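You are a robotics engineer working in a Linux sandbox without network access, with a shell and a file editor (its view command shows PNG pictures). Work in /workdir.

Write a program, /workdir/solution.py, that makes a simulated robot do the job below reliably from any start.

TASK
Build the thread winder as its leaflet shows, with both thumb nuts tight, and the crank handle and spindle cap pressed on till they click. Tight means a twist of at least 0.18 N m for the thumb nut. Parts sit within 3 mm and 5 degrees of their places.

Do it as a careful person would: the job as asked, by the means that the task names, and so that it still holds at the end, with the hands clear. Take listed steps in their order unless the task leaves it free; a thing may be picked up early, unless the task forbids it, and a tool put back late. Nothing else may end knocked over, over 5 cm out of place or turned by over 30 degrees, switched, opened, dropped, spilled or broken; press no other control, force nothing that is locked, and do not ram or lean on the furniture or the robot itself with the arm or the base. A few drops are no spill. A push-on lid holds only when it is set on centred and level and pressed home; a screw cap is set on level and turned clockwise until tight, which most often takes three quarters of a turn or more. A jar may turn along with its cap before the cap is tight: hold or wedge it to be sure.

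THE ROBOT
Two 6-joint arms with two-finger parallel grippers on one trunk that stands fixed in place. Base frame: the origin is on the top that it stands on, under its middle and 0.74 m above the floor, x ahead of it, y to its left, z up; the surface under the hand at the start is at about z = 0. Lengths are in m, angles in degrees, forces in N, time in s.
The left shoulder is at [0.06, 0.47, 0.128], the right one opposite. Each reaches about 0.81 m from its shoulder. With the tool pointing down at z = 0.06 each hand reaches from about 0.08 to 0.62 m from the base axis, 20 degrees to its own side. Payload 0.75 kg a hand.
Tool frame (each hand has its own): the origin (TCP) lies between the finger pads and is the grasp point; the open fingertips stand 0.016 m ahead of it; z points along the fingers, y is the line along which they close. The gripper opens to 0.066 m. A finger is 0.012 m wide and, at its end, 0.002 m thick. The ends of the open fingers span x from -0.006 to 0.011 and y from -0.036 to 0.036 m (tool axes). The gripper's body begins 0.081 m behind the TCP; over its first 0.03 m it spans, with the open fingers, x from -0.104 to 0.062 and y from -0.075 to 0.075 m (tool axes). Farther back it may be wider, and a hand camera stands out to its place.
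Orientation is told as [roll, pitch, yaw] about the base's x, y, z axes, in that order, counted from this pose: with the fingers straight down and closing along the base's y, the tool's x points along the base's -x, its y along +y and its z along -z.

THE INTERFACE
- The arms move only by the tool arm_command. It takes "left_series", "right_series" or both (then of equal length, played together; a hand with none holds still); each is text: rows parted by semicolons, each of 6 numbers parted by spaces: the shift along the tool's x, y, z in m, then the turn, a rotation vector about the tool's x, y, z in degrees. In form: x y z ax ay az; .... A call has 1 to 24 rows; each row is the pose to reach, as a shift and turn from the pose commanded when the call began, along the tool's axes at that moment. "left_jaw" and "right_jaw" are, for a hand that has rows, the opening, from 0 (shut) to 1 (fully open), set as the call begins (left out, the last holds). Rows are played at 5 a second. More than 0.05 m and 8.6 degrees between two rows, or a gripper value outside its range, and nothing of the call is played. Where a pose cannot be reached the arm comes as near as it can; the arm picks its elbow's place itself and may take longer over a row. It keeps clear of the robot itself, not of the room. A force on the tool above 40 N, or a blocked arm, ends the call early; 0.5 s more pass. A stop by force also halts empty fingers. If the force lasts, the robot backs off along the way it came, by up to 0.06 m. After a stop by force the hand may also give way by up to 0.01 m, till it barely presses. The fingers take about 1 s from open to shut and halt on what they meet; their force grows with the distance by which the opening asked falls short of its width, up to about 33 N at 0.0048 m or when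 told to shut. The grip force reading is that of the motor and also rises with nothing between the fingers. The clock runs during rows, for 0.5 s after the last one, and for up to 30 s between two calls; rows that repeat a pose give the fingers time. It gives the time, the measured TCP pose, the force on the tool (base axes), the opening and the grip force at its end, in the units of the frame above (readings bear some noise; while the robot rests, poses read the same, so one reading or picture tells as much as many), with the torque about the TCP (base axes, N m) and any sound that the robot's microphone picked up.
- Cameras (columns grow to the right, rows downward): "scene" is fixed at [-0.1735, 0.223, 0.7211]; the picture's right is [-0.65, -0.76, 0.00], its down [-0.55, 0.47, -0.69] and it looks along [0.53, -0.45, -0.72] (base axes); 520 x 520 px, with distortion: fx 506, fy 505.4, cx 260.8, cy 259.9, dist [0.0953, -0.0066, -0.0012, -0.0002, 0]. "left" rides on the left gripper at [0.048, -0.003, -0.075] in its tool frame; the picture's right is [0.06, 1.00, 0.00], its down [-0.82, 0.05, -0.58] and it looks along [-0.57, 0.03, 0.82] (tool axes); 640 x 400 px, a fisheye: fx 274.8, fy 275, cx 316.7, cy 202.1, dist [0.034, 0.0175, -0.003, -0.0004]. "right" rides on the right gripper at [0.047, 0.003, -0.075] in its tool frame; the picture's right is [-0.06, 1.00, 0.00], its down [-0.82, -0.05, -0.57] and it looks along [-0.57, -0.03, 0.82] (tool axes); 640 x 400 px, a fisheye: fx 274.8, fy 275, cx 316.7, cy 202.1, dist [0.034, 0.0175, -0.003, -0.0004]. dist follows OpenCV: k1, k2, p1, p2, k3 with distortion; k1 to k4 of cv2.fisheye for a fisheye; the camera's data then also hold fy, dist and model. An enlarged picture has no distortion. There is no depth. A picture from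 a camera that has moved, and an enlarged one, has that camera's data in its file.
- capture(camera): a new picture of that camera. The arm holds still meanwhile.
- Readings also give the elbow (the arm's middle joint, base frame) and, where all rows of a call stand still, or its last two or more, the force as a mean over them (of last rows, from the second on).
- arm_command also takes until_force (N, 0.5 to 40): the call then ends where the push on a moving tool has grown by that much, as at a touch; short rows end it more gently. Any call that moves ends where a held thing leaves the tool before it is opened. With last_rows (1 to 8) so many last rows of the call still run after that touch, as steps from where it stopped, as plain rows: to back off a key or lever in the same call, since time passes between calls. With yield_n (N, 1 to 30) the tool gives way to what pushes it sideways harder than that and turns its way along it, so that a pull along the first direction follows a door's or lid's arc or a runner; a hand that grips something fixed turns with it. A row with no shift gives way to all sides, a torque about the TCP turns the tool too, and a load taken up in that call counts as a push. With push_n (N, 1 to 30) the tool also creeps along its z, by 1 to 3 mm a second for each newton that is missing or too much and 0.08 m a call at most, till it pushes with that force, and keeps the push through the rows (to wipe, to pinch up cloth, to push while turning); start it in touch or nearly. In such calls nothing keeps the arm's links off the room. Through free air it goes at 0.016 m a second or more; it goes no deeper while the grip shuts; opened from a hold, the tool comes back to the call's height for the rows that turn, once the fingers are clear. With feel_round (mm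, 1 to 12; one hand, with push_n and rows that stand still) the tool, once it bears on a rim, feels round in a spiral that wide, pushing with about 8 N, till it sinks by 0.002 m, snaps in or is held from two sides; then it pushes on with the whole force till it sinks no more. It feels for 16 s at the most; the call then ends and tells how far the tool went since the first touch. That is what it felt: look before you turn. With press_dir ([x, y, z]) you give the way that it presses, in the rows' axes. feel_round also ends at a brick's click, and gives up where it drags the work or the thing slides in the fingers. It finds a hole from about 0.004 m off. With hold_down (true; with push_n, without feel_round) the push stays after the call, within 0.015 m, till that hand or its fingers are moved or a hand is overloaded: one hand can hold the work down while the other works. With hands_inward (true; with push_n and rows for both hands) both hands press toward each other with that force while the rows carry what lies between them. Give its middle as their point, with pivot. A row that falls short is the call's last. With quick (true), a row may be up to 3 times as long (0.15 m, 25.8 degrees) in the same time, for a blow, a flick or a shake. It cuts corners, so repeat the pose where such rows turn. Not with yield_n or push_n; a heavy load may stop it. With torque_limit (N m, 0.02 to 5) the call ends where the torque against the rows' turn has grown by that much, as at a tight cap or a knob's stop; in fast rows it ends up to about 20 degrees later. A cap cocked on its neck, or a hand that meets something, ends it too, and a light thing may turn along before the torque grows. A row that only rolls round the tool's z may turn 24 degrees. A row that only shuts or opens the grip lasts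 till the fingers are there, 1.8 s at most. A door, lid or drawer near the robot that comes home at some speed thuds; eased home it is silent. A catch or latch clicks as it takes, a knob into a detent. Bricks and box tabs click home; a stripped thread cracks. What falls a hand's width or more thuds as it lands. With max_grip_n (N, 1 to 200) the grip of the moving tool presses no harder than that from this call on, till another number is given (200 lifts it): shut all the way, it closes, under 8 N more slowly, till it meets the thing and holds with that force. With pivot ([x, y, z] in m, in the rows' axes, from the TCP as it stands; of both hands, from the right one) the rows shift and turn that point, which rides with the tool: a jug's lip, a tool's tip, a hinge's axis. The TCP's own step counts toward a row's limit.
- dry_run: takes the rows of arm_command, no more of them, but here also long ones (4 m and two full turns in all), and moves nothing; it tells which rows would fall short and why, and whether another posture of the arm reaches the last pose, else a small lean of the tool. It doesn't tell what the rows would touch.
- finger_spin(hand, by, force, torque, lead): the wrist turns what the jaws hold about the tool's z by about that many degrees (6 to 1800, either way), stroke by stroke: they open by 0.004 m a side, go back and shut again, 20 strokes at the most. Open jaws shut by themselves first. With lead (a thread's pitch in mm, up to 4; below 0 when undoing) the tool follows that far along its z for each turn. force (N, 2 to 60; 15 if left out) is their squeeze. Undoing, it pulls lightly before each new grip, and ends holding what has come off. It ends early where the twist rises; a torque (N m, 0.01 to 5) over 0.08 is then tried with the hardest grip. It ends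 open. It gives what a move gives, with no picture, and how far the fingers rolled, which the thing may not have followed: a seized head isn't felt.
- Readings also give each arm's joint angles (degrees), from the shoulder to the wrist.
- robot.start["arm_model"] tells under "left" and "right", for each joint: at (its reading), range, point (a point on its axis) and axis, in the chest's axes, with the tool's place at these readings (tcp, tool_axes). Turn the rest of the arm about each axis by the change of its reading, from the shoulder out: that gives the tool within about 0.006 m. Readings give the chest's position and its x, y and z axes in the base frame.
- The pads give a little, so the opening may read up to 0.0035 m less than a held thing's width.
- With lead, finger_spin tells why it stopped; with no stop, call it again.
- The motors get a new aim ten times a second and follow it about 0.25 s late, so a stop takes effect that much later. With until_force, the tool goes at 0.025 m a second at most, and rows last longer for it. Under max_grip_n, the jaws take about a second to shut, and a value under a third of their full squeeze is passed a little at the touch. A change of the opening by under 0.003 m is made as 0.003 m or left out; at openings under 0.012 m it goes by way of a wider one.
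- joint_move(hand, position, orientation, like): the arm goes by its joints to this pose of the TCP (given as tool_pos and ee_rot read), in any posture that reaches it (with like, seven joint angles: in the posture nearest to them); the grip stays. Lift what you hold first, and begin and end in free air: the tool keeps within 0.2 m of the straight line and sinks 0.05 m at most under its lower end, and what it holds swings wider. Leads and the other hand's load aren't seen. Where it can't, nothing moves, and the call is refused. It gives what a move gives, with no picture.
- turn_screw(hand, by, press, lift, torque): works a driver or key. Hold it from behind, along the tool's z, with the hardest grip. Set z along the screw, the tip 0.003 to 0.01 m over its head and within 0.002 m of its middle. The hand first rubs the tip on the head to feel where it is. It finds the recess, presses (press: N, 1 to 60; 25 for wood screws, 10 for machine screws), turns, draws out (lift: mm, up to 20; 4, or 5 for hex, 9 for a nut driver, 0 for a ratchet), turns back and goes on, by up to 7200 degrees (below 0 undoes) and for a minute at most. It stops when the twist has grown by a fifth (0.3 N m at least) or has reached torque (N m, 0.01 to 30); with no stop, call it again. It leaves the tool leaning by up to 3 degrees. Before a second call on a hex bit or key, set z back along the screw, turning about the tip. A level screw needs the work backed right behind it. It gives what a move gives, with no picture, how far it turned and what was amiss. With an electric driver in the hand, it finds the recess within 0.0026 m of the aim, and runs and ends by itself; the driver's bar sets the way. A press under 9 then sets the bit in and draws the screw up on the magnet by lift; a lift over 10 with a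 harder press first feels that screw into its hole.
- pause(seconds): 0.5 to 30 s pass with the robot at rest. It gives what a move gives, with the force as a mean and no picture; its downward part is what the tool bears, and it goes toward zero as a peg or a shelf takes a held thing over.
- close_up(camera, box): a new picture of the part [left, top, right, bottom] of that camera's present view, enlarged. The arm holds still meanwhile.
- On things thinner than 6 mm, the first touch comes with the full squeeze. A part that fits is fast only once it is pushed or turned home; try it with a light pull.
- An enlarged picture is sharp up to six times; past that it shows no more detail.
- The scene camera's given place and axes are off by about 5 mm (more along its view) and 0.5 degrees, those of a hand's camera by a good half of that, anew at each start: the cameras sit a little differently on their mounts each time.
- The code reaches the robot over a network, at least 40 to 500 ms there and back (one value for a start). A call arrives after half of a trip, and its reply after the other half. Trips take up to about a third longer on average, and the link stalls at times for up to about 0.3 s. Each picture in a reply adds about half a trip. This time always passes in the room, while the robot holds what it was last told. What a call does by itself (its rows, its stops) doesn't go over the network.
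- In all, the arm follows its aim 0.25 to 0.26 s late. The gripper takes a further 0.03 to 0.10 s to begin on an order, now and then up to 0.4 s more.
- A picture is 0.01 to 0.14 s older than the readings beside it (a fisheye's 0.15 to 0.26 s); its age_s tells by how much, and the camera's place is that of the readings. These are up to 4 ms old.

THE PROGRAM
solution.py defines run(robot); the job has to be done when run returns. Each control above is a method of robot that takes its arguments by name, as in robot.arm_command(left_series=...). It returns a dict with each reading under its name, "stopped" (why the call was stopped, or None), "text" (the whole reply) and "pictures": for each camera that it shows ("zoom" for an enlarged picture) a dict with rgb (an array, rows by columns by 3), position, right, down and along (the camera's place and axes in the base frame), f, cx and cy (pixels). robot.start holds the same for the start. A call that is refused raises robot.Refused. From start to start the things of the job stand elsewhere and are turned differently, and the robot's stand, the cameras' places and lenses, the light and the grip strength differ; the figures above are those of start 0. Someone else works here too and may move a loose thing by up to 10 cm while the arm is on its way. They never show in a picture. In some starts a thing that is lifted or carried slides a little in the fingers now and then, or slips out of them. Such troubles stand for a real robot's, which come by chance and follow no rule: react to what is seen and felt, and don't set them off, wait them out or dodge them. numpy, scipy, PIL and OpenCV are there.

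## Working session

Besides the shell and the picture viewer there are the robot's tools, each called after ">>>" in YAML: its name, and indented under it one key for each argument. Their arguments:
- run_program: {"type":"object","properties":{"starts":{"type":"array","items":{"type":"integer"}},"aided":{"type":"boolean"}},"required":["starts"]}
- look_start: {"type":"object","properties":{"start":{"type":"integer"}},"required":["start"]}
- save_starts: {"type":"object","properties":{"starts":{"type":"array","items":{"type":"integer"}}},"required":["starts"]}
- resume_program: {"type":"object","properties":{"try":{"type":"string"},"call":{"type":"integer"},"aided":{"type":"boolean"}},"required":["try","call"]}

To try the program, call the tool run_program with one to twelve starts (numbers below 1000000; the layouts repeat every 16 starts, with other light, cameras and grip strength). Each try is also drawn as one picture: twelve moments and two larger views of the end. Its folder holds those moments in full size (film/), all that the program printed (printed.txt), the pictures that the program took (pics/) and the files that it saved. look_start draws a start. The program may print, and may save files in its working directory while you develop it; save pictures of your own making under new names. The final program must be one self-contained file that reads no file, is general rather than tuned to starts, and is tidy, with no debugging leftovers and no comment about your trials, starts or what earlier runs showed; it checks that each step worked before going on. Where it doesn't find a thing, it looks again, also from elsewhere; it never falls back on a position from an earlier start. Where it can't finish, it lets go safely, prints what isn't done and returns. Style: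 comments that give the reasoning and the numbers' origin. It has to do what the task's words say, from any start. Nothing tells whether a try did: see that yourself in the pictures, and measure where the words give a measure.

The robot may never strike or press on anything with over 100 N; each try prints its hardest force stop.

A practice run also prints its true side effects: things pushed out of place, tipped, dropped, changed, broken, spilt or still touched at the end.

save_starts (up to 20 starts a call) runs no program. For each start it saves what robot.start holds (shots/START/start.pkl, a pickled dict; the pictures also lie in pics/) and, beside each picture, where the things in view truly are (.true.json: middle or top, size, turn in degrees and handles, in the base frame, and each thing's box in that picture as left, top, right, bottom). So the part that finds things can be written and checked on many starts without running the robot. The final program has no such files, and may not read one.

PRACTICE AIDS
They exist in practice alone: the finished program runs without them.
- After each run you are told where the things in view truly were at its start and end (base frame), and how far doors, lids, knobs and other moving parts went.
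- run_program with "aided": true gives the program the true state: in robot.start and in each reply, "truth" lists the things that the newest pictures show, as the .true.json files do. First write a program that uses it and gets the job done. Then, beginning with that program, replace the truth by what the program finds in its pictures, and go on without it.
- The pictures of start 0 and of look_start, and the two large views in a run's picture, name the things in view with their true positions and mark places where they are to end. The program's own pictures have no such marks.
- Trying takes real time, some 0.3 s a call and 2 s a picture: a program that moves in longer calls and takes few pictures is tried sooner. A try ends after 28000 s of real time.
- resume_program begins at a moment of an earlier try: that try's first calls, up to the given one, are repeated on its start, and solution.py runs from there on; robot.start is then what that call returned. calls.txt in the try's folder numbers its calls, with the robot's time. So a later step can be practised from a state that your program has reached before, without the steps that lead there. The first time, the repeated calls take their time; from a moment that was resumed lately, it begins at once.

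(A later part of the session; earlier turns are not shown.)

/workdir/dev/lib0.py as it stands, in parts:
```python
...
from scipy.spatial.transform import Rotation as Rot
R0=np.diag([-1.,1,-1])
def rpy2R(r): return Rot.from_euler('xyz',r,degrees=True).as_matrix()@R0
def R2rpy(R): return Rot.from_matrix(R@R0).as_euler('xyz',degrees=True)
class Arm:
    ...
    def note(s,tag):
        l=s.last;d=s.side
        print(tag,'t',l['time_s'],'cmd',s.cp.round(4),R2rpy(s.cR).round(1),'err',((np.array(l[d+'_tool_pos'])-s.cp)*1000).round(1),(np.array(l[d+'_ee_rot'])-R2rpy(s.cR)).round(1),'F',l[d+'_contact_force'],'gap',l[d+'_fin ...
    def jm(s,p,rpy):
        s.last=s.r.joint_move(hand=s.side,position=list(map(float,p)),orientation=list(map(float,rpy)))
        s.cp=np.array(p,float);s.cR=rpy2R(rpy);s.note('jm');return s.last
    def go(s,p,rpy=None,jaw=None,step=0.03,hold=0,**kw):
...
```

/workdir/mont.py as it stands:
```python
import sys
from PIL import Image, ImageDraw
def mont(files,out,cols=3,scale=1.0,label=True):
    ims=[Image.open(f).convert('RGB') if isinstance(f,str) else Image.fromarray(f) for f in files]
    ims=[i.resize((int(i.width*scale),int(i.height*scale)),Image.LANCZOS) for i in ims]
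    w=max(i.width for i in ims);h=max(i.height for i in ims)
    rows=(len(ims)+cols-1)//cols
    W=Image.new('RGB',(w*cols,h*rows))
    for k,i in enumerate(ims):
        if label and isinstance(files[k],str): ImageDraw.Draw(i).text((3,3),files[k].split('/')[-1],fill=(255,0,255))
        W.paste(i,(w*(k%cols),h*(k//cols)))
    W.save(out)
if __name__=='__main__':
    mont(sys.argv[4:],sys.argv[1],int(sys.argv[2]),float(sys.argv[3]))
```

```bash
cd /workdir; cat runs/006_start5/printed.txt; ls runs/006_start5/pics/*.png
```

```text
jm t 1.9 cmd [ 0.25 -0.23  0.2 ] [0. 0. 0.] err [ 1.7 -0.7 -6.4] [-1.2  0.7 -0.1] F [5.8, 5.5, 2.5] gap 0.0659 0.1 None
time_s: 1.9
left_tool_pos: [0.3959, 0.4719, 0.2638]
left_ee_rot: [0.2, 1.0, 0.1]
left_contact_force: [0.7, 0.0, 0.2]
left_torque: [-0.08, -0.01, -0.06]
left_finger_gap: 0.0659
left_grasp_force: 0.2
left_joint angles: [-0.2, -3.4, 0.0, 87.2, -0.2, 97.3, -0.2]
left_elbow: [0.101, 0.4701, 0.4311]
right_tool_pos: [0.2517, -0.2307, 0.1936]
right_ee_rot: [-1.2, 0.7, -0.1]
right_contact_force: [5.8, 5.5, 2.5]
right_torque: [-0.03, 0.02, 0.1]
right_finger_gap: 0.0659
right_grasp_force: 0.1
right_joint angles: [51.4, -8.6, 0.0, 106.3, -0.2, 83.7, 51.4]
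right_elbow: [0.069, -0.4592, 0.4342]
chest position: [-0.0001, -0.0, 0.1279]
chest axes: [[1.0, 0.0, 0.0], [0.0, 1.0, 0.0], [0.0, 0.0, 1.0]] dict_keys([]) 0.4495120048522949
go t 3.1 cmd [ 0.25 -0.23  0.15] [0. 0. 0.] err [-1.1 -1.4 -1.4] [-0.5  0.1 -0.1] F [1.1, 0.7, 3.5] gap 0.0659 0.1 None
time_s: 3.1
left_tool_pos: [0.3959, 0.4719, 0.2638]
left_ee_rot: [0.2, 1.0, 0.1]
left_contact_force: [0.2, 0.1, 0.7]
left_torque: [-0.04, -0.04, -0.03]
left_finger_gap: 0.0659
left_grasp_force: 0.1
left_joint angles: [-0.2, -3.4, 0.0, 87.2, -0.2, 97.3, -0.2]
left_elbow: [0.101, 0.4701, 0.4311]
right_tool_pos: [0.2489, -0.2314, 0.1486]
right_ee_rot: [-0.5, 0.1, -0.1]
right_contact_force: [1.1, 0.7, 3.5]
right_torque: [-0.04, 0.01, 0.12]
right_finger_gap: 0.0659
right_grasp_force: 0.1
right_joint angles: [51.8, -7.8, 0.0, 114.2, -0.2, 74.1, 51.9]
right_elbow: [0.0711, -0.4559, 0.4329]
right joints allow a turn about the tool's z of: [120.0, -220.0]
chest position: [-0.0001, -0.0, 0.1279]
chest axes: [[1.0, 0.0, 0.0], [0.0, 1.0, 0.0], [0.0, 0.0, 1.0]] dict_keys([]) 0.24902009963989258
taken dict_keys(['right']) 0.6551978588104248
go t 4.8 cmd [ 0.25 -0.23  0.1 ] [0. 0. 0.] err [-1.8 -1.9 -1.9] [-0.5  0.1 -0.1] F [0.8, 0.7, 2.6] gap 0.0659 0.1 None
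2.66 times; it has an f, cx and cy of its own 0.6640725135803223 {'position': array([ 0.2005, -0.2287,  0.1717]), 'right': array([ 0.0631,  0.9979, -0.0091]), 'down': array([ 0.8187, -0.0466,  0.5723]), 'along': array([ 0.5707, -0.0435, -0.82  ]), 'f': 729.7, 'cx': 308.2, 'cy': 587.0, 'age_s': 0.24} (640, 640, 3)
1.48 times; it has an f, cx and cy of its own {'position': array([ 0.2004, -0.2287,  0.1718]), 'right': array([ 0.0631,  0.9979, -0.0092]), 'down': array([ 0.8189, -0.0465,  0.572 ]), 'along': array([ 0.5704, -0.0435, -0.8202]), 'f': 405.9, 'cx': 311.4, 'cy': 524.5, 'age_s': 0.234} (640, 640, 3)
go t 9.3 cmd [ 0.25 -0.23  0.1 ] [0. 0. 0.] err [-2.2 -2.  -4.2] [-0.6  0.4 -0.1] F [-0.6, -1.7, 1.3] gap 0.0 23.8 None
go t 11.3 cmd [ 0.2505 -0.23    0.1   ] [0. 0. 0.] err [-3.  -2.2 -5.1] [-0.7  0.5 -0.1] F [-2.3, -2.3, 0.6] gap 0.0 24.8 None
go t 12.4 cmd [ 0.251 -0.23   0.1  ] [0. 0. 0.] err [-3.8 -2.7 -5.2] [-0.9  0.7 -0.1] F [-2.8, -2.1, 0.5] gap 0.0 23.6 None
go t 13.4 cmd [ 0.2515 -0.23    0.1   ] [0. 0. 0.] err [-4.3 -2.7 -5.1] [-0.9  0.7  0. ] F [-2.5, -1.9, -0.1] gap 0.0 24.2 None
go t 14.4 cmd [ 0.252 -0.23   0.1  ] [0. 0. 0.] err [-4.7 -2.7 -5.1] [-0.9  0.7  0. ] F [-2.7, -2.2, 0.1] gap 0.0 24.1 None
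go t 15.5 cmd [ 0.253 -0.23   0.1  ] [0. 0. 0.] err [-5.5 -2.6 -5. ] [-0.9  0.7  0. ] F [-3.5, -3.1, 0.2] gap 0.0 24.4 None
go t 16.5 cmd [ 0.254 -0.23   0.1  ] [0. 0. 0.] err [-5.  -3.4 -5. ] [-0.9  0.6  0. ] F [-3.1, -2.7, 0.1] gap 0.0 23.7 None
go t 17.5 cmd [ 0.253 -0.23   0.1  ] [0. 0. 0.] err [-3.9 -3.4 -4.9] [-0.9  0.6  0. ] F [-2.6, -3.1, 0.1] gap 0.0 25.0 None
go t 18.6 cmd [ 0.252 -0.23   0.1  ] [0. 0. 0.] err [-2.6 -3.1 -4.9] [-0.8  0.6  0. ] F [-0.3, -0.7, 1.4] gap 0.0 24.4 None
go t 19.6 cmd [ 0.251 -0.23   0.1  ] [0. 0. 0.] err [-1.5 -2.9 -4.9] [-0.8  0.5  0. ] F [0.1, -0.3, 0.4] gap 0.0 24.6 None
go t 20.6 cmd [ 0.25 -0.23  0.1 ] [0. 0. 0.] err [-0.6 -2.8 -5. ] [-0.8  0.5  0. ] F [0.9, -0.1, 0.9] gap 0.0 24.3 None
go t 21.7 cmd [ 0.249 -0.23   0.1  ] [0. 0. 0.] err [ 0.  -2.4 -5. ] [-0.8  0.5 -0.1] F [2.5, 0.7, 0.6] gap 0.0 24.0 None
go t 22.7 cmd [ 0.248 -0.23   0.1  ] [0. 0. 0.] err [ 0.7 -2.3 -5.2] [-0.8  0.5 -0.1] F [3.6, 2.3, 1.8] gap 0.0 23.7 None
go t 23.7 cmd [ 0.25   -0.2295  0.1   ] [0. 0. 0.] err [-1.4 -3.  -5.3] [-0.8  0.5 -0.1] F [-2.2, -3.7, -1.0] gap 0.0 24.5 None
go t 24.7 cmd [ 0.25  -0.229  0.1  ] [0. 0. 0.] err [-1.4 -3.4 -5.3] [-0.8  0.5 -0.1] F [-1.7, -2.7, -0.4] gap 0.0 23.6 None
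go t 25.7 cmd [ 0.25   -0.2285  0.1   ] [0. 0. 0.] err [-1.4 -3.9 -5.2] [-0.8  0.5 -0.1] F [-0.9, -3.4, -0.4] gap 0.0 24.3 None
go t 26.8 cmd [ 0.25  -0.228  0.1  ] [0. 0. 0.] err [-1.7 -4.  -5.2] [-0.8  0.5 -0.1] F [-1.3, -3.9, -1.2] gap 0.0 24.6 None
go t 27.8 cmd [ 0.25  -0.227  0.1  ] [0. 0. 0.] err [-2.4 -4.4 -5.7] [-0.9  0.6 -0.1] F [-2.7, -6.0, -1.5] gap 0.0 24.5 None
go t 28.7 cmd [ 0.25  -0.226  0.1  ] [0. 0. 0.] err [-2.3 -5.3 -5.6] [-0.9  0.6  0. ] F [-3.6, -4.7, -1.4] gap 0.0 24.0 None
go t 29.8 cmd [ 0.25  -0.227  0.1  ] [0. 0. 0.] err [-2.5 -4.4 -5.4] [-1.   0.7  0. ] F [-2.9, -4.1, -0.9] gap 0.0 24.1 None
go t 30.8 cmd [ 0.25  -0.228  0.1  ] [0. 0. 0.] err [-2.5 -3.3 -5.4] [-0.9  0.6  0. ] F [0.1, -1.0, 0.4] gap 0.0 23.7 None
go t 31.9 cmd [ 0.25  -0.229  0.1  ] [0. 0. 0.] err [-2.5 -2.3 -5.3] [-0.9  0.6  0. ] F [-0.1, 0.5, 0.6] gap 0.0 24.6 None
go t 32.9 cmd [ 0.25 -0.23  0.1 ] [0. 0. 0.] err [-2.4 -1.3 -5.3] [-0.9  0.6  0. ] F [1.3, 2.9, 0.6] gap 0.0 24.3 None
go t 34.1 cmd [ 0.25  -0.231  0.1  ] [0. 0. 0.] err [-2.4 -0.3 -5.4] [-0.9  0.6  0. ] F [2.3, 5.2, 0.9] gap 0.0 24.4 None
go t 35.2 cmd [ 0.25  -0.232  0.1  ] [0. 0. 0.] err [-3.1 -0.2 -6.3] [-1.   0.7  0. ] F [3.3, 6.2, 0.0] gap 0.0 24.1 None
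go t 36.3 cmd [ 0.25   -0.23    0.1005] [0. 0. 0.] err [-3.  -2.1 -6.9] [-1.   0.6  0. ] F [1.3, 2.0, -2.0] gap 0.0 23.9 None
go t 37.4 cmd [ 0.25  -0.23   0.101] [0. 0. 0.] err [-3.4 -2.6 -7.4] [-1.1  0.8  0. ] F [-0.5, -1.0, -2.8] gap 0.0 24.4 None
go t 38.4 cmd [ 0.25   -0.23    0.1015] [0. 0. 0.] err [-3.3 -2.6 -7.7] [-1.1  0.7  0. ] F [-0.2, -0.8, -2.0] gap 0.0 24.2 None
go t 39.5 cmd [ 0.25  -0.23   0.102] [0. 0. 0.] err [-3.8 -3.1 -8.1] [-1.2  0.9  0. ] F [-0.1, -0.8, -3.0] gap 0.0 23.5 None
go t 40.6 cmd [ 0.25  -0.23   0.103] [0. 0. 0.] err [-4.1 -3.5 -8.9] [-1.4  1.   0. ] F [-0.9, -0.1, -4.5] gap 0.0 24.5 None
go t 41.5 cmd [ 0.25  -0.23   0.104] [0. 0. 0.] err [-4.2 -3.5 -9.3] [-1.5  1.   0. ] F [-0.6, -0.9, -4.4] gap 0.0 24.4 None
go t 42.6 cmd [ 0.25  -0.23   0.103] [0. 0. 0.] err [-3.8 -3.1 -8.1] [-1.4  1.   0. ] F [0.2, 0.0, -1.7] gap 0.0 24.4 None
go t 43.6 cmd [ 0.25  -0.23   0.102] [0. 0. 0.] err [-3.4 -2.5 -6.9] [-1.2  0.8  0. ] F [1.5, 1.8, -1.3] gap 0.0 24.0 None
go t 44.6 cmd [ 0.25  -0.23   0.101] [0. 0. 0.] err [-3.  -2.  -5.9] [-1.1  0.7  0. ] F [0.3, 1.3, -1.1] gap 0.0 24.8 None
go t 45.6 cmd [ 0.25 -0.23  0.1 ] [0. 0. 0.] err [-2.6 -1.9 -4.6] [-0.9  0.6  0. ] F [1.2, 3.3, 0.6] gap 0.0 24.0 None
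go t 46.6 cmd [ 0.25  -0.23   0.099] [0. 0. 0.] err [-2.2 -1.5 -3.7] [-0.8  0.5  0. ] F [-0.2, 0.1, 0.8] gap 0.0 24.6 None
go t 47.6 cmd [ 0.25  -0.23   0.098] [0. 0. 0.] err [-1.6 -0.8 -3.1] [-0.6  0.4  0. ] F [-0.1, 1.5, 3.0] gap 0.0 24.1 None
runs/006_start5/pics/000_left.png
runs/006_start5/pics/000_right.png
runs/006_start5/pics/000_scene.png
runs/006_start5/pics/003_right.png
runs/006_start5/pics/005_right.png
runs/006_start5/pics/007_zoom.png
runs/006_start5/pics/008_zoom.png
runs/006_start5/pics/010_right.png
runs/006_start5/pics/011_zoom.png
```

```bash
cd /workdir; P=runs/006_start5/pics; python3 mont.py pics/a.png 3 1 $P/003_right.png $P/005_right.png $P/010_right.png $P/007_zoom.png $P/008_zoom.png $P/011_zoom.png
```

```text
(no output)
```

View /workdir/pics/a.png

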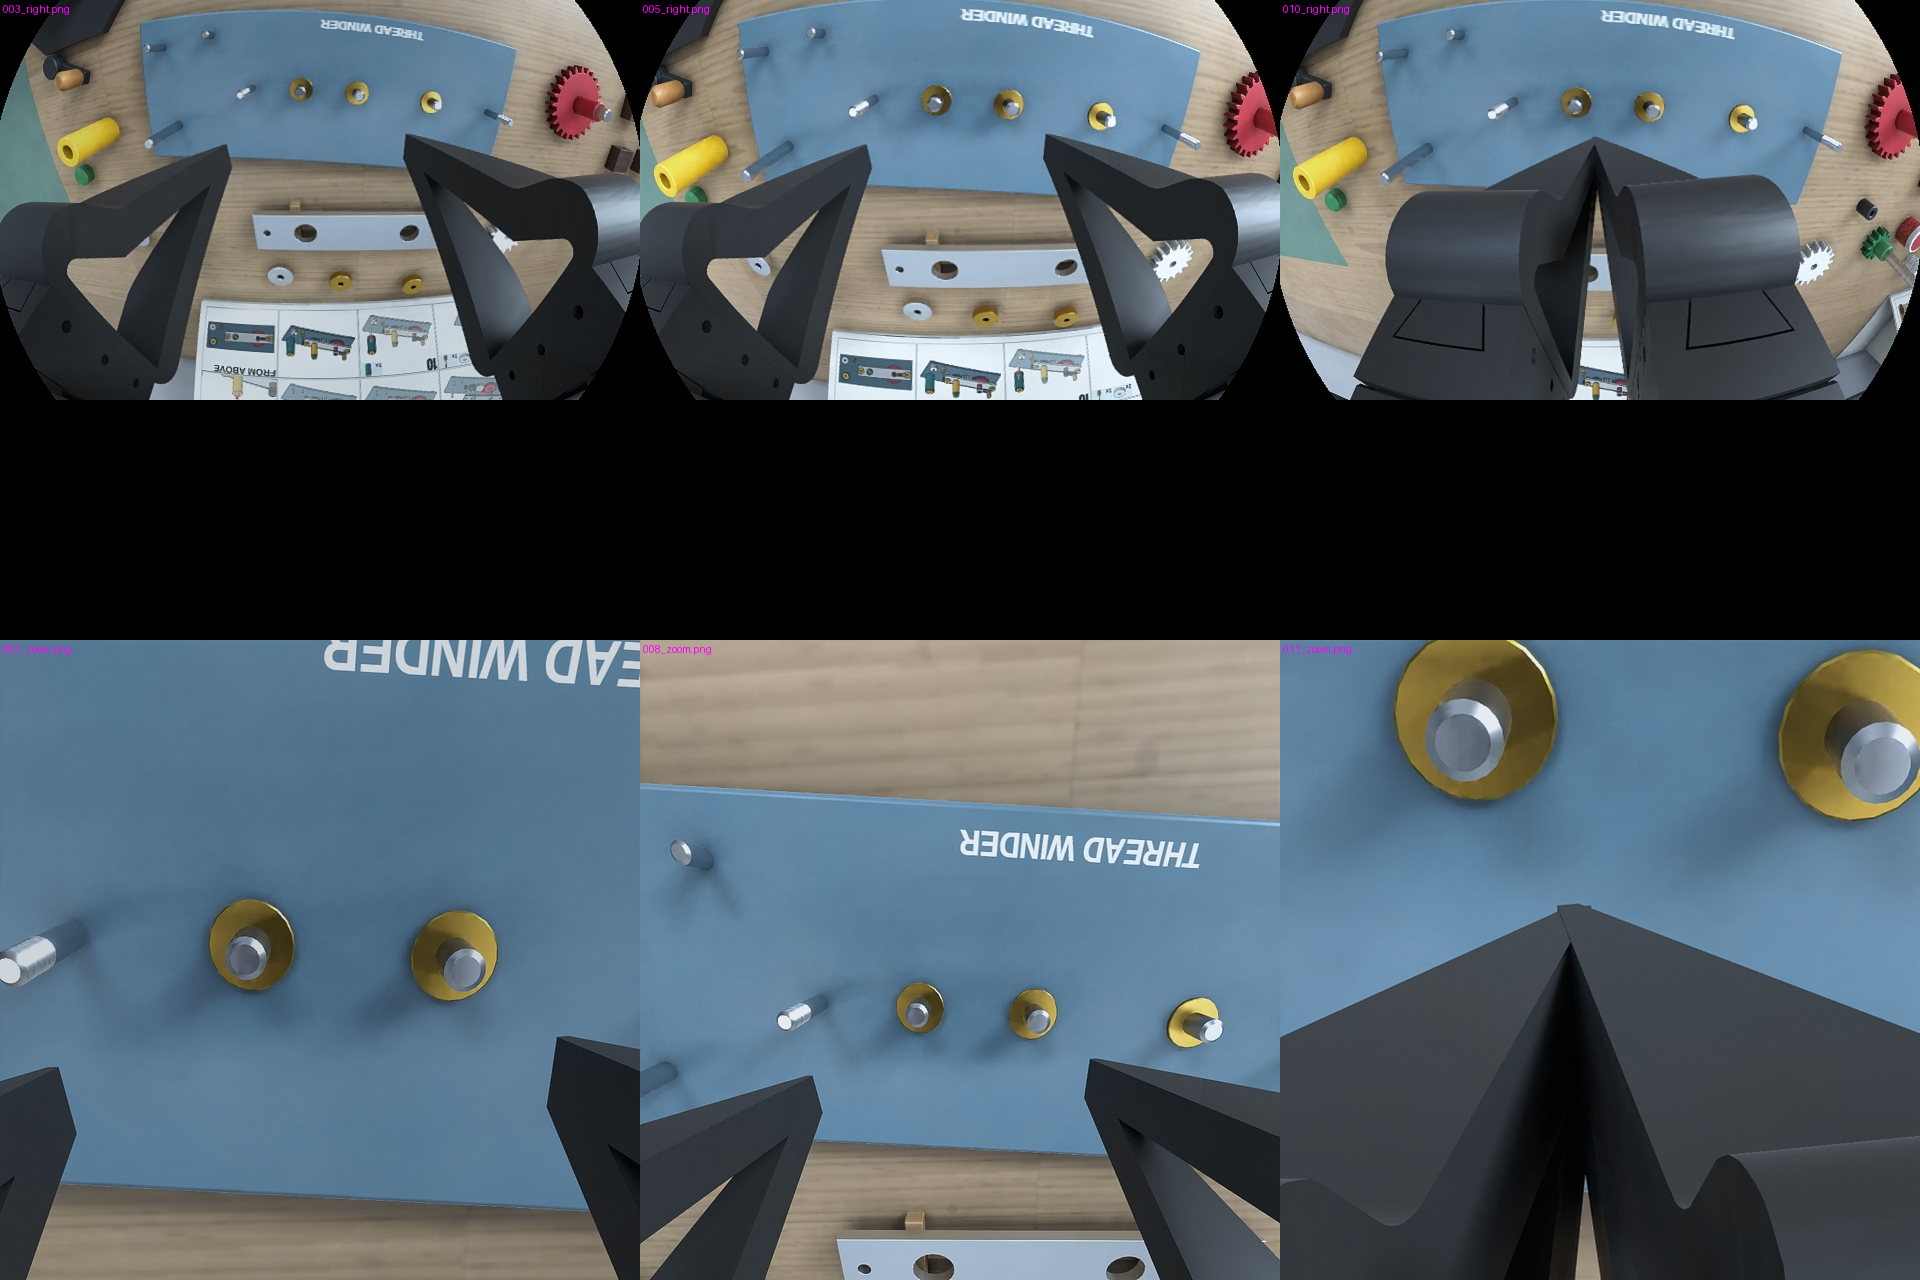

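```bash
cd /workdir
sed -i 's/        print(tag,/        print(file=LOG,flush=True,*(tag,/; s/l\[.stopped.\])$/l["stopped"]))/' dev/lib0.py; sed -i 's/^R0=np.diag/LOG=open("log.txt","a")\nR0=np.diag/' dev/lib0.py
cat >> dev/lib0.py <<'E'
def sproj(p,X):
    d=np.array(X)-p['position']; x=d@p['right']/(d@p['along']); y=d@p['down']/(d@p['along'])
    r2=x*x+y*y;k=p['dist'];s=1+k[0]*r2+k[1]*r2*r2
    return p['cx']+p['f']*x*s,p['cy']+p['fy']*y*s
E
cat > solution.py <<'E'
import sys; sys.path.insert(0,'/workdir/dev')
from lib0 import *
def run(robot):
    a=Arm(robot,'right'); out=[]
    p=robot.start['pictures']['scene']
    X=np.array([0.3,-0.3,0.2])
    al=p['along'];dn=p['down'];rt=p['right']
    X=p['position']+al*((0.16-p['position'][2])/al[2])
    print(p['position'],al,X)
    for k,(x,jaw) in enumerate([(al,1),(al,0),(al,0.4),(rt,0.4),(-al,0.4)]):
        z=dn;y=np.cross(z,x);R=np.c_[x,y,z]
        try: a.jm(X+dn*0.04,R2rpy(R))
        except Exception as e: print(e);continue
        r=a.go(a.cp,jaw=jaw,hold=7)
        for w in (90,44):
            u,v=sproj(p,X-dn*(0.03 if w==90 else 0))
            z=robot.close_up(camera='scene',box=[int(u-w),int(v-w),int(u+w),int(v+w)])
            out.append((r,z))
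    pickle.dump(out,open('out.pkl','wb'))
E
```

```text
(no output)
```

>>> run_program:
  starts: [5]

```text
start 5: the program ran to its end; ended at 30 s after 20 calls; force stops 0; side effects: none; picture: runs/007_start5/film.png
truly, at the start (base frame, m): winder base middle [0.238, -0.233, 0.033], turned -95.0 degrees; large red gear middle [0.231, 0.021, 0.026], turned -97.0 degrees; white gear middle [0.389, -0.024, 0.006], turned -114.0 degrees; green spindle gear middle [0.373, 0.077, 0.05], turned -86.0 degrees; bridge plate middle [0.371, -0.196, 0.014], turned -92.0 degrees; spacer sleeve middle [0.461, -0.011, 0.009], turned -93.0 degrees; spacer sleeve middle [0.323, 0.022, 0.009], turned -103.0 degrees; empty yellow core middle [0.255, -0.452, 0.031], turned -92.0 degrees; thread guide middle [0.353, -0.374, 0.036], turned -102.0 degrees; tension disc middle [0.44, -0.289, 0.005], turned -81.0 degrees; tension disc middle [0.383, -0.458, 0.005], turned -112.0 degrees; teal thread spool middle [0.41, -0.403, 0.046], turned -94.0 degrees; thumb nut middle [0.459, -0.131, 0.007], turned 92.0 degrees; thumb nut middle [0.448, -0.219, 0.007], turned 93.0 degrees; crank handle middle [0.186, -0.486, 0.019], turned -117.0 degrees; spindle cap middle [0.299, -0.507, 0.008], turned 79.0 degrees
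truly, at the end (base frame, m): winder base middle [0.238, -0.233, 0.033], turned -95.0 degrees; large red gear middle [0.231, 0.021, 0.026], turned -97.0 degrees; white gear middle [0.389, -0.024, 0.006], turned -114.0 degrees; green spindle gear middle [0.373, 0.077, 0.05], turned -86.0 degrees; bridge plate middle [0.371, -0.196, 0.014], turned -92.0 degrees; spacer sleeve middle [0.461, -0.011, 0.009], turned -93.0 degrees; spacer sleeve middle [0.323, 0.022, 0.009], turned -103.0 degrees; empty yellow core middle [0.255, -0.452, 0.031], turned -92.0 degrees; thread guide middle [0.353, -0.374, 0.036], turned -102.0 degrees; tension disc middle [0.44, -0.289, 0.005], turned -81.0 degrees; tension disc middle [0.383, -0.458, 0.005], turned -112.0 degrees; teal thread spool middle [0.41, -0.403, 0.046], turned -94.0 degrees; thumb nut middle [0.459, -0.131, 0.007], turned 92.0 degrees; thumb nut middle [0.448, -0.219, 0.007], turned 93.0 degrees; crank handle middle [0.186, -0.486, 0.019], turned -117.0 degrees; spindle cap middle [0.299, -0.507, 0.008], turned 79.0 degrees
[ 0.1164 -0.9582  0.436 ] [ 0.2454  0.8813 -0.4038] [ 0.28413254 -0.35582556  0.16      ]
```

```bash
cd /workdir; cat runs/007_start5/log.txt;  F=($(ls runs/007_start5/pics/*zoom.png)); python3 mont.py pics/a.png 4 0.9 ${F[@]}
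```

```text
jm t 2.7 cmd [ 0.2798 -0.3714  0.1234] [   0.   -23.8 -105.6] err [-0.5 -0.5 -1.6] [-0.4  0.   0.2] F [1.8, 0.0, 3.4] gap 0.0659 0.1 None
go t 5.1 cmd [ 0.2798 -0.3714  0.1234] [   0.   -23.8 -105.6] err [-0.7 -0.7 -2. ] [-0.4 -0.1  0.2] F [2.0, 0.4, 3.5] gap 0.0659 0.1 None
jm t 7.0 cmd [ 0.2798 -0.3714  0.1234] [   0.   -23.8 -105.6] err [-0.8 -0.7 -2.1] [-0.4 -0.1  0.3] F [0.3, -0.9, 3.4] gap 0.0659 0.0 None
go t 10.3 cmd [ 0.2798 -0.3714  0.1234] [   0.   -23.8 -105.6] err [-0.9 -1.  -2.5] [-0.3 -0.3  0.1] F [1.6, 0.1, 1.3] gap 0.0 24.6 None
jm t 12.4 cmd [ 0.2798 -0.3714  0.1234] [   0.   -23.8 -105.6] err [-1.2 -1.3 -2.6] [-0.4 -0.5  0.1] F [-0.7, -1.2, 1.2] gap 0.0 23.9 None
go t 15.2 cmd [ 0.2798 -0.3714  0.1234] [   0.   -23.8 -105.6] err [-1.3 -1.3 -2.7] [-0.4 -0.5  0.1] F [-0.3, -1.0, 1.2] gap 0.0259 0.0 None
jm t 20.5 cmd [ 0.2798 -0.3714  0.1234] [ 23.8  -0.  164.4] err [-1.6 -1.4 -2.8] [ 0.6 -0.3 -0.4] F [-1.4, -1.1, -0.7] gap 0.0259 0.0 None
go t 23.0 cmd [ 0.2798 -0.3714  0.1234] [ 23.8  -0.  164.4] err [-1.6 -1.4 -2.8] [ 0.6 -0.4 -0.3] F [-1.2, -0.7, 0.0] gap 0.0259 0.1 None
jm t 26.1 cmd [ 0.2798 -0.3714  0.1234] [-0.  23.8 74.4] err [-1.7 -1.1 -3. ] [0.7 0.5 0.5] F [-0.9, -1.6, 0.7] gap 0.0259 0.0 None
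go t 28.5 cmd [ 0.2798 -0.3714  0.1234] [-0.  23.8 74.4] err [-1.8 -0.9 -3. ] [0.7 0.5 0.4] F [-0.4, -1.5, -0.6] gap 0.0259 0.0 None
```

View /workdir/pics/a.png

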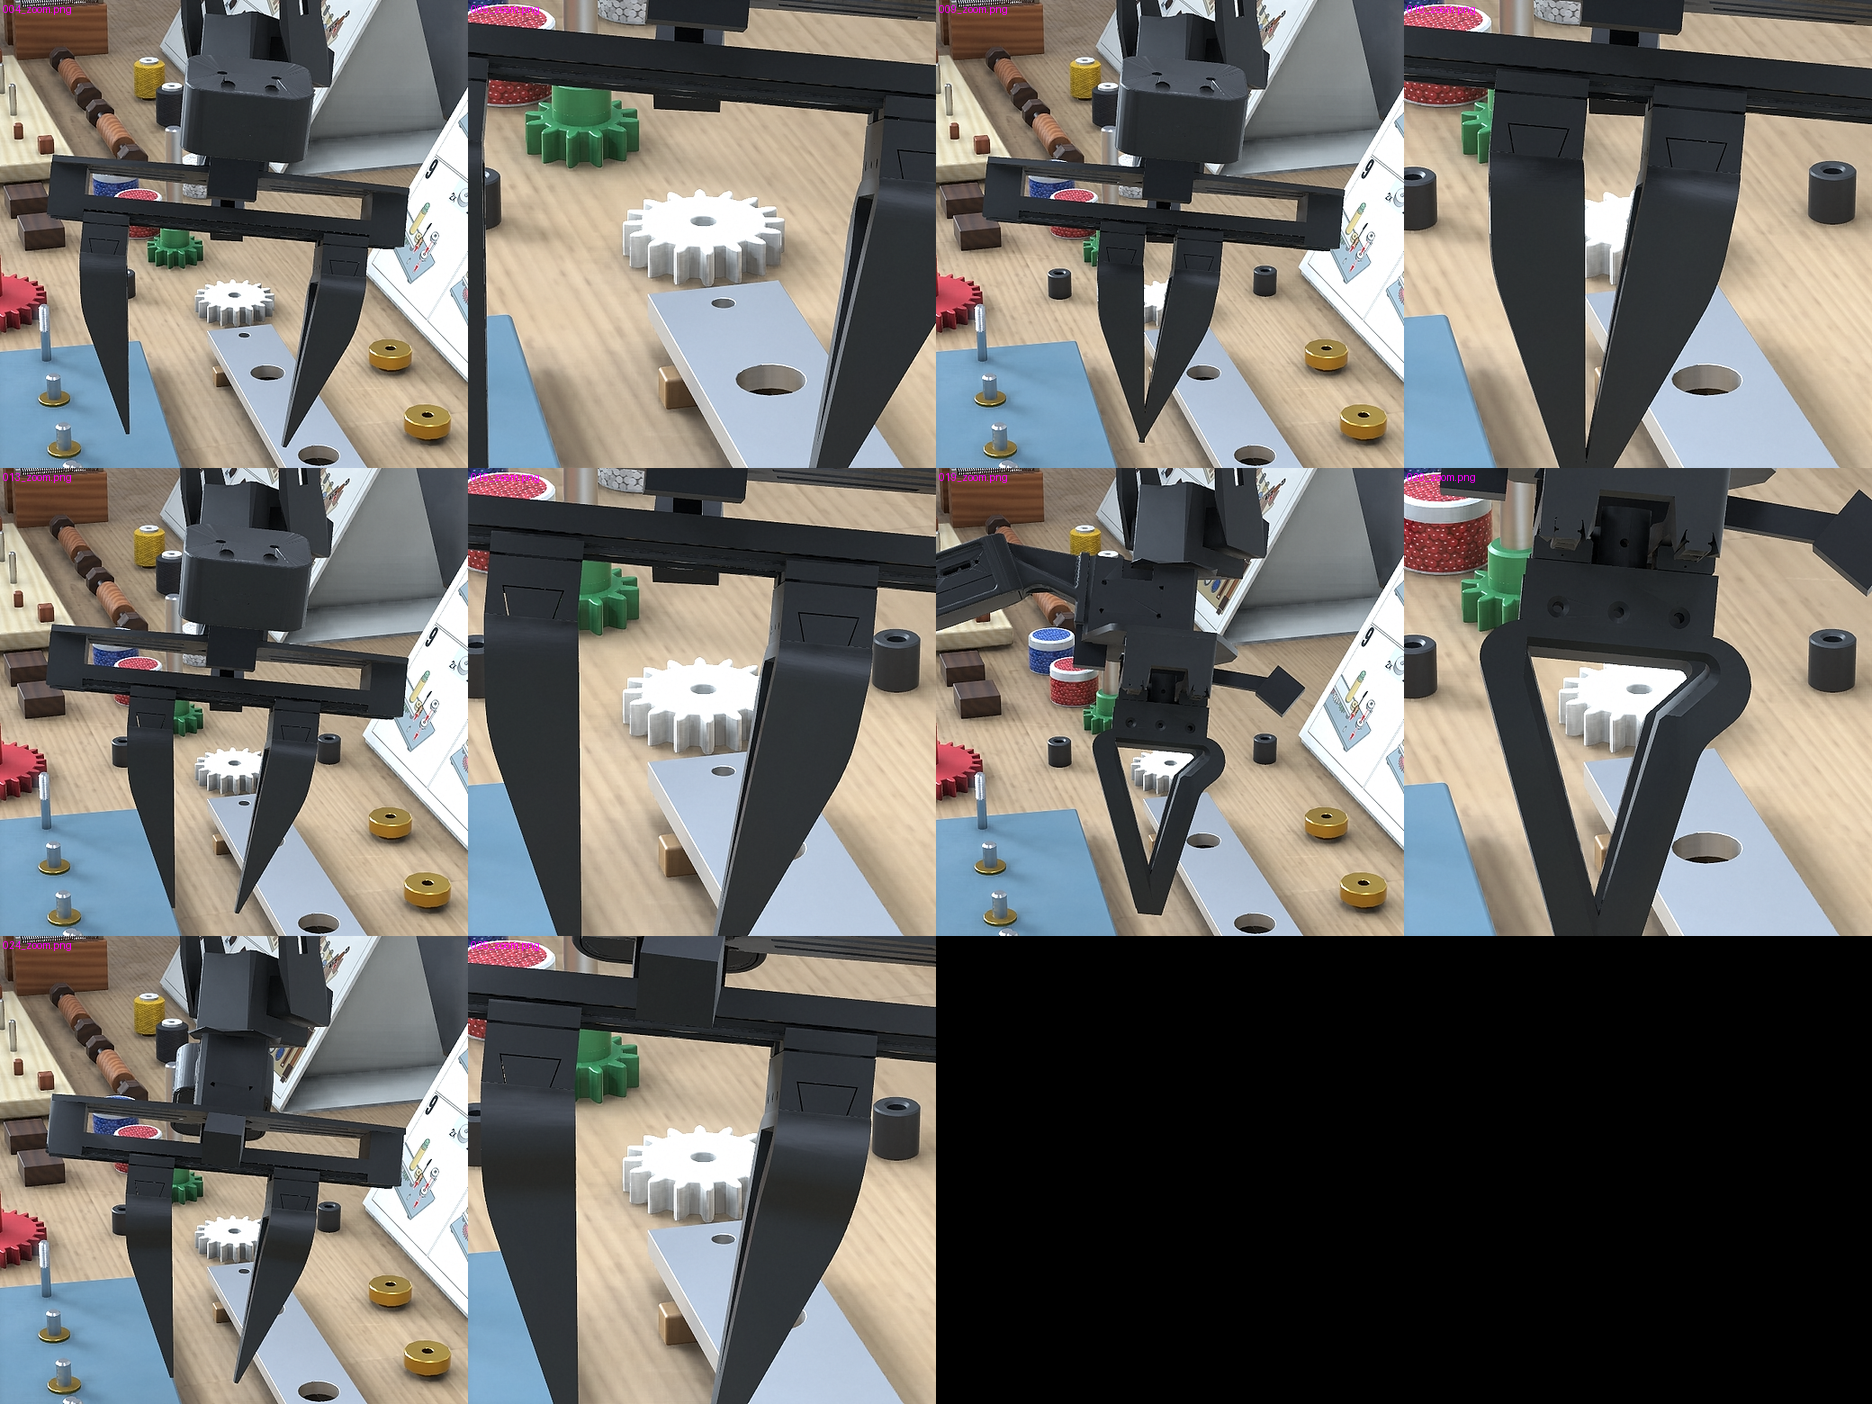

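```bash
cd /workdir; cat > solution.py <<'E'
import sys; sys.path.insert(0,'/workdir/dev')
from lib0 import *
def run(robot):
    a=Arm(robot,'right'); out=[]
    B=np.array([t for t in robot.start['truth'] if t['name']=='winder base'][0]['centre']);B[2]=0.015
    rng=np.random.default_rng(1)
    if robot.start['left_tool_pos'][1]<0.3:
        l=Arm(robot,'left'); l.jm([0.3,0.45,0.3],[0,0,0])
    n=0
    while n<45:
        X=np.array([rng.uniform(0.13,0.43),rng.uniform(-0.48,0.03),rng.uniform(0.14,0.24)])
        if n<12: X=np.array([B[0]+rng.uniform(-.04,.04),B[1]+rng.uniform(-.1,.1),rng.uniform(0.1,0.16)])
        if not 0.19<np.hypot(X[0]-0.06,X[1]+0.47)<0.56: continue
        rpy=[rng.uniform(-25,25),rng.uniform(-25,25),rng.uniform(-110,170)]
        if n%2==0: rpy[0]=rpy[1]=0
        R=rpy2R(rpy); c=X+R@[0.047,0,-0.075]; d=R.T@(B-c); d/=np.linalg.norm(d)
        if n>=12 and not(-0.6<d[0]<-0.0 and abs(d[1])<0.45 and d[2]>0): continue
        if n<12 and not(-0.6<d[0]<0.0): continue
        try: a.jm(X+[0,0,0.03],rpy)
        except robot.Refused as e: continue
        r=a.go(X+[0,0,0.0])
        z=[robot.capture(camera='right')]
        if n<12:
            z.append(robot.close_up(camera='right',box=[110,0,330,220]))
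            z.append(robot.close_up(camera='right',box=[310,0,530,220]))
        r2=a.go(X,hold=1)
        out.append(dict(cp=a.cp,cR=a.cR,r=r,z=z,r2=r2));n+=1
    pickle.dump((robot.start,out),open('out.pkl','wb'))
E
```

```text
(no output)
```

>>> run_program:
  starts: [5,0,2,7]
  aided: true

```text
start 5: the program ran to its end; ended at 241 s after 206 calls; force stops 0; side effects: none; picture: runs/008_start5/film.png
truly, at the start (base frame, m): winder base middle [0.238, -0.233, 0.033], turned -95.0 degrees; large red gear middle [0.231, 0.021, 0.026], turned -97.0 degrees; white gear middle [0.389, -0.024, 0.006], turned -114.0 degrees; green spindle gear middle [0.373, 0.077, 0.05], turned -86.0 degrees; bridge plate middle [0.371, -0.196, 0.014], turned -92.0 degrees; spacer sleeve middle [0.461, -0.011, 0.009], turned -93.0 degrees; spacer sleeve middle [0.323, 0.022, 0.009], turned -103.0 degrees; empty yellow core middle [0.255, -0.452, 0.031], turned -92.0 degrees; thread guide middle [0.353, -0.374, 0.036], turned -102.0 degrees; tension disc middle [0.44, -0.289, 0.005], turned -81.0 degrees; tension disc middle [0.383, -0.458, 0.005], turned -112.0 degrees; teal thread spool middle [0.41, -0.403, 0.046], turned -94.0 degrees; thumb nut middle [0.459, -0.131, 0.007], turned 92.0 degrees; thumb nut middle [0.448, -0.219, 0.007], turned 93.0 degrees; crank handle middle [0.186, -0.486, 0.019], turned -117.0 degrees; spindle cap middle [0.299, -0.507, 0.008], turned 79.0 degrees
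truly, at the end (base frame, m): winder base middle [0.238, -0.233, 0.033], turned -95.0 degrees; large red gear middle [0.231, 0.021, 0.026], turned -97.0 degrees; white gear middle [0.389, -0.024, 0.006], turned -114.0 degrees; green spindle gear middle [0.373, 0.077, 0.05], turned -86.0 degrees; bridge plate middle [0.371, -0.196, 0.014], turned -92.0 degrees; spacer sleeve middle [0.461, -0.011, 0.009], turned -93.0 degrees; spacer sleeve middle [0.323, 0.022, 0.009], turned -103.0 degrees; empty yellow core middle [0.255, -0.452, 0.031], turned -92.0 degrees; thread guide middle [0.353, -0.374, 0.036], turned -102.0 degrees; tension disc middle [0.44, -0.289, 0.005], turned -81.0 degrees; tension disc middle [0.383, -0.458, 0.005], turned -112.0 degrees; teal thread spool middle [0.41, -0.403, 0.046], turned -94.0 degrees; thumb nut middle [0.459, -0.131, 0.007], turned 92.0 degrees; thumb nut middle [0.448, -0.219, 0.007], turned 93.0 degrees; crank handle middle [0.186, -0.486, 0.019], turned -117.0 degrees; spindle cap middle [0.299, -0.507, 0.008], turned 79.0 degrees

start 0: the program ran to its end; ended at 185 s after 207 calls; force stops 0; side effects: none; picture: runs/008_start0/film.png
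truly, at the start (base frame, m): winder base middle [0.246, -0.223, 0.033], turned -101.0 degrees; large red gear middle [0.157, 0.03, 0.026], turned -95.0 degrees; white gear middle [0.327, 0.009, 0.006], turned -65.0 degrees; green spindle gear middle [0.442, 0.055, 0.05], turned -77.0 degrees; bridge plate middle [0.389, -0.218, 0.014], turned -87.0 degrees; spacer sleeve middle [0.363, -0.074, 0.009], turned -73.0 degrees; spacer sleeve middle [0.388, 0.004, 0.009], turned -67.0 degrees; empty yellow core middle [0.266, -0.422, 0.031], turned -99.0 degrees; thread guide middle [0.365, -0.382, 0.036], turned -119.0 degrees; tension disc middle [0.454, -0.262, 0.005], turned -91.0 degrees; tension disc middle [0.375, -0.466, 0.005], turned -123.0 degrees; teal thread spool middle [0.453, -0.486, 0.046], turned -101.0 degrees; thumb nut middle [0.411, -0.051, 0.007], turned 81.0 degrees; thumb nut middle [0.452, -0.197, 0.007], turned 90.0 degrees; crank handle middle [0.218, -0.508, 0.019], turned -63.0 degrees; spindle cap middle [0.197, -0.446, 0.008], turned 109.0 degrees
truly, at the end (base frame, m): winder base middle [0.246, -0.223, 0.033], turned -101.0 degrees; large red gear middle [0.157, 0.03, 0.026], turned -95.0 degrees; white gear middle [0.327, 0.009, 0.006], turned -65.0 degrees; green spindle gear middle [0.442, 0.055, 0.05], turned -77.0 degrees; bridge plate middle [0.389, -0.218, 0.014], turned -87.0 degrees; spacer sleeve middle [0.363, -0.074, 0.009], turned -73.0 degrees; spacer sleeve middle [0.388, 0.004, 0.009], turned -67.0 degrees; empty yellow core middle [0.266, -0.422, 0.031], turned -99.0 degrees; thread guide middle [0.365, -0.382, 0.036], turned -119.0 degrees; tension disc middle [0.454, -0.262, 0.005], turned -91.0 degrees;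 tension disc middle [0.375, -0.466, 0.005], turned -123.0 degrees; teal thread spool middle [0.453, -0.486, 0.046], turned -101.0 degrees; thumb nut middle [0.411, -0.051, 0.007], turned 81.0 degrees; thumb nut middle [0.452, -0.197, 0.007], turned 90.0 degrees; crank handle middle [0.218, -0.508, 0.019], turned -63.0 degrees; spindle cap middle [0.197, -0.446, 0.008], turned 109.0 degrees

start 2: the program ran to its end; ended at 226 s after 207 calls; force stops 0; side effects: none; picture: runs/008_start2/film.png
truly, at the start (base frame, m): winder base middle [0.25, -0.224, 0.033], turned -82.0 degrees; large red gear middle [0.239, 0.011, 0.026], turned -89.0 degrees; white gear middle [0.361, 0.005, 0.006], turned -87.0 degrees; green spindle gear middle [0.431, 0.036, 0.05], turned -97.0 degrees; bridge plate middle [0.38, -0.154, 0.014], turned -91.0 degrees; spacer sleeve middle [0.442, -0.032, 0.009], turned -100.0 degrees; spacer sleeve middle [0.473, -0.086, 0.009], turned -97.0 degrees; empty yellow core middle [0.316, -0.421, 0.031], turned -110.0 degrees; thread guide middle [0.34, -0.495, 0.036], turned -82.0 degrees; tension disc middle [0.395, -0.373, 0.005], turned -95.0 degrees; tension disc middle [0.432, -0.313, 0.005], turned -97.0 degrees; teal thread spool middle [0.464, -0.412, 0.046], turned -82.0 degrees; thumb nut middle [0.468, -0.125, 0.007], turned 88.0 degrees; thumb nut middle [0.457, -0.194, 0.007], turned 104.0 degrees; crank handle middle [0.197, -0.502, 0.019], turned -86.0 degrees; spindle cap middle [0.263, -0.466, 0.008], turned 91.0 degrees
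truly, at the end (base frame, m): winder base middle [0.25, -0.224, 0.033], turned -82.0 degrees; large red gear middle [0.239, 0.011, 0.026], turned -89.0 degrees; white gear middle [0.361, 0.005, 0.006], turned -87.0 degrees; green spindle gear middle [0.431, 0.036, 0.05], turned -97.0 degrees; bridge plate middle [0.38, -0.154, 0.014], turned -91.0 degrees; spacer sleeve middle [0.442, -0.032, 0.009], turned -100.0 degrees; spacer sleeve middle [0.473, -0.086, 0.009], turned -97.0 degrees; empty yellow core middle [0.316, -0.421, 0.031], turned -110.0 degrees; thread guide middle [0.34, -0.495, 0.036], turned -82.0 degrees; tension disc middle [0.395, -0.373, 0.005], turned -95.0 degrees; tension disc middle [0.432, -0.313, 0.005], turned -97.0 degrees; teal thread spool middle [0.464, -0.412, 0.046], turned -82.0 degrees; thumb nut middle [0.468, -0.125, 0.007], turned 88.0 degrees; thumb nut middle [0.457, -0.194, 0.007], turned 104.0 degrees; spindle cap middle [0.263, -0.466, 0.008], turned 91.0 degrees; wooden rest middle [0.38, -0.154, 0.005], turned -91.0 degrees

start 7: the program ran to its end; ended at 209 s after 206 calls; force stops 0; side effects: none; picture: runs/008_start7/film.png
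truly, at the start (base frame, m): winder base middle [0.221, -0.215, 0.033], turned -75.0 degrees; large red gear middle [0.196, 0.023, 0.026], turned -99.0 degrees; white gear middle [0.336, 0.014, 0.006], turned -100.0 degrees; green spindle gear middle [0.446, 0.086, 0.05], turned -78.0 degrees; bridge plate middle [0.385, -0.201, 0.014], turned -99.0 degrees; spacer sleeve middle [0.433, -0.039, 0.009], turned -102.0 degrees; spacer sleeve middle [0.396, -0.051, 0.009], turned -99.0 degrees; empty yellow core middle [0.414, -0.406, 0.031], turned -93.0 degrees; thread guide middle [0.339, -0.451, 0.036], turned -107.0 degrees; tension disc middle [0.395, -0.347, 0.005], turned -113.0 degrees; tension disc middle [0.463, -0.389, 0.005], turned -82.0 degrees; teal thread spool middle [0.43, -0.473, 0.046], turned -95.0 degrees; thumb nut middle [0.456, -0.149, 0.007], turned 75.0 degrees; thumb nut middle [0.46, -0.206, 0.007], turned 76.0 degrees; crank handle middle [0.226, -0.44, 0.019], turned -76.0 degrees; spindle cap middle [0.296, -0.492, 0.008], turned 86.0 degrees
truly, at the end (base frame, m): winder base middle [0.221, -0.215, 0.033], turned -75.0 degrees; large red gear middle [0.196, 0.023, 0.026], turned -99.0 degrees; white gear middle [0.336, 0.014, 0.006], turned -100.0 degrees; green spindle gear middle [0.446, 0.086, 0.05], turned -78.0 degrees; bridge plate middle [0.385, -0.201, 0.014], turned -99.0 degrees; spacer sleeve middle [0.433, -0.039, 0.009], turned -102.0 degrees; spacer sleeve middle [0.396, -0.051, 0.009], turned -99.0 degrees; empty yellow core middle [0.414, -0.406, 0.031], turned -93.0 degrees; thread guide middle [0.339, -0.451, 0.036], turned -107.0 degrees; tension disc middle [0.395, -0.347, 0.005], turned -113.0 degrees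; tension disc middle [0.463, -0.389, 0.005], turned -82.0 degrees; teal thread spool middle [0.43, -0.473, 0.046], turned -95.0 degrees; thumb nut middle [0.456, -0.149, 0.007], turned 75.0 degrees; thumb nut middle [0.46, -0.206, 0.007], turned 76.0 degrees; crank handle middle [0.226, -0.44, 0.019], turned -76.0 degrees; spindle cap middle [0.296, -0.492, 0.008], turned 86.0 degrees
```

```bash
cd /workdir; ls -la runs/*/out.pkl; df -h . | tail -1
```

```text
-rw-r--r-- 1 agent agent  5999218 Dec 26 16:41 runs/006_start5/out.pkl
-rw-r--r-- 1 agent agent  8127128 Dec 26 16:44 runs/007_start5/out.pkl
-rw-r--r-- 1 agent agent 66992807 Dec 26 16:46 runs/008_start0/out.pkl
-rw-r--r-- 1 agent agent 66992291 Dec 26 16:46 runs/008_start2/out.pkl
-rw-r--r-- 1 agent agent 66992910 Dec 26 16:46 runs/008_start5/out.pkl
-rw-r--r-- 1 agent agent 66992268 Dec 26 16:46 runs/008_start7/out.pkl
/dev/vda        252G  1.9G   80G   3% /
```

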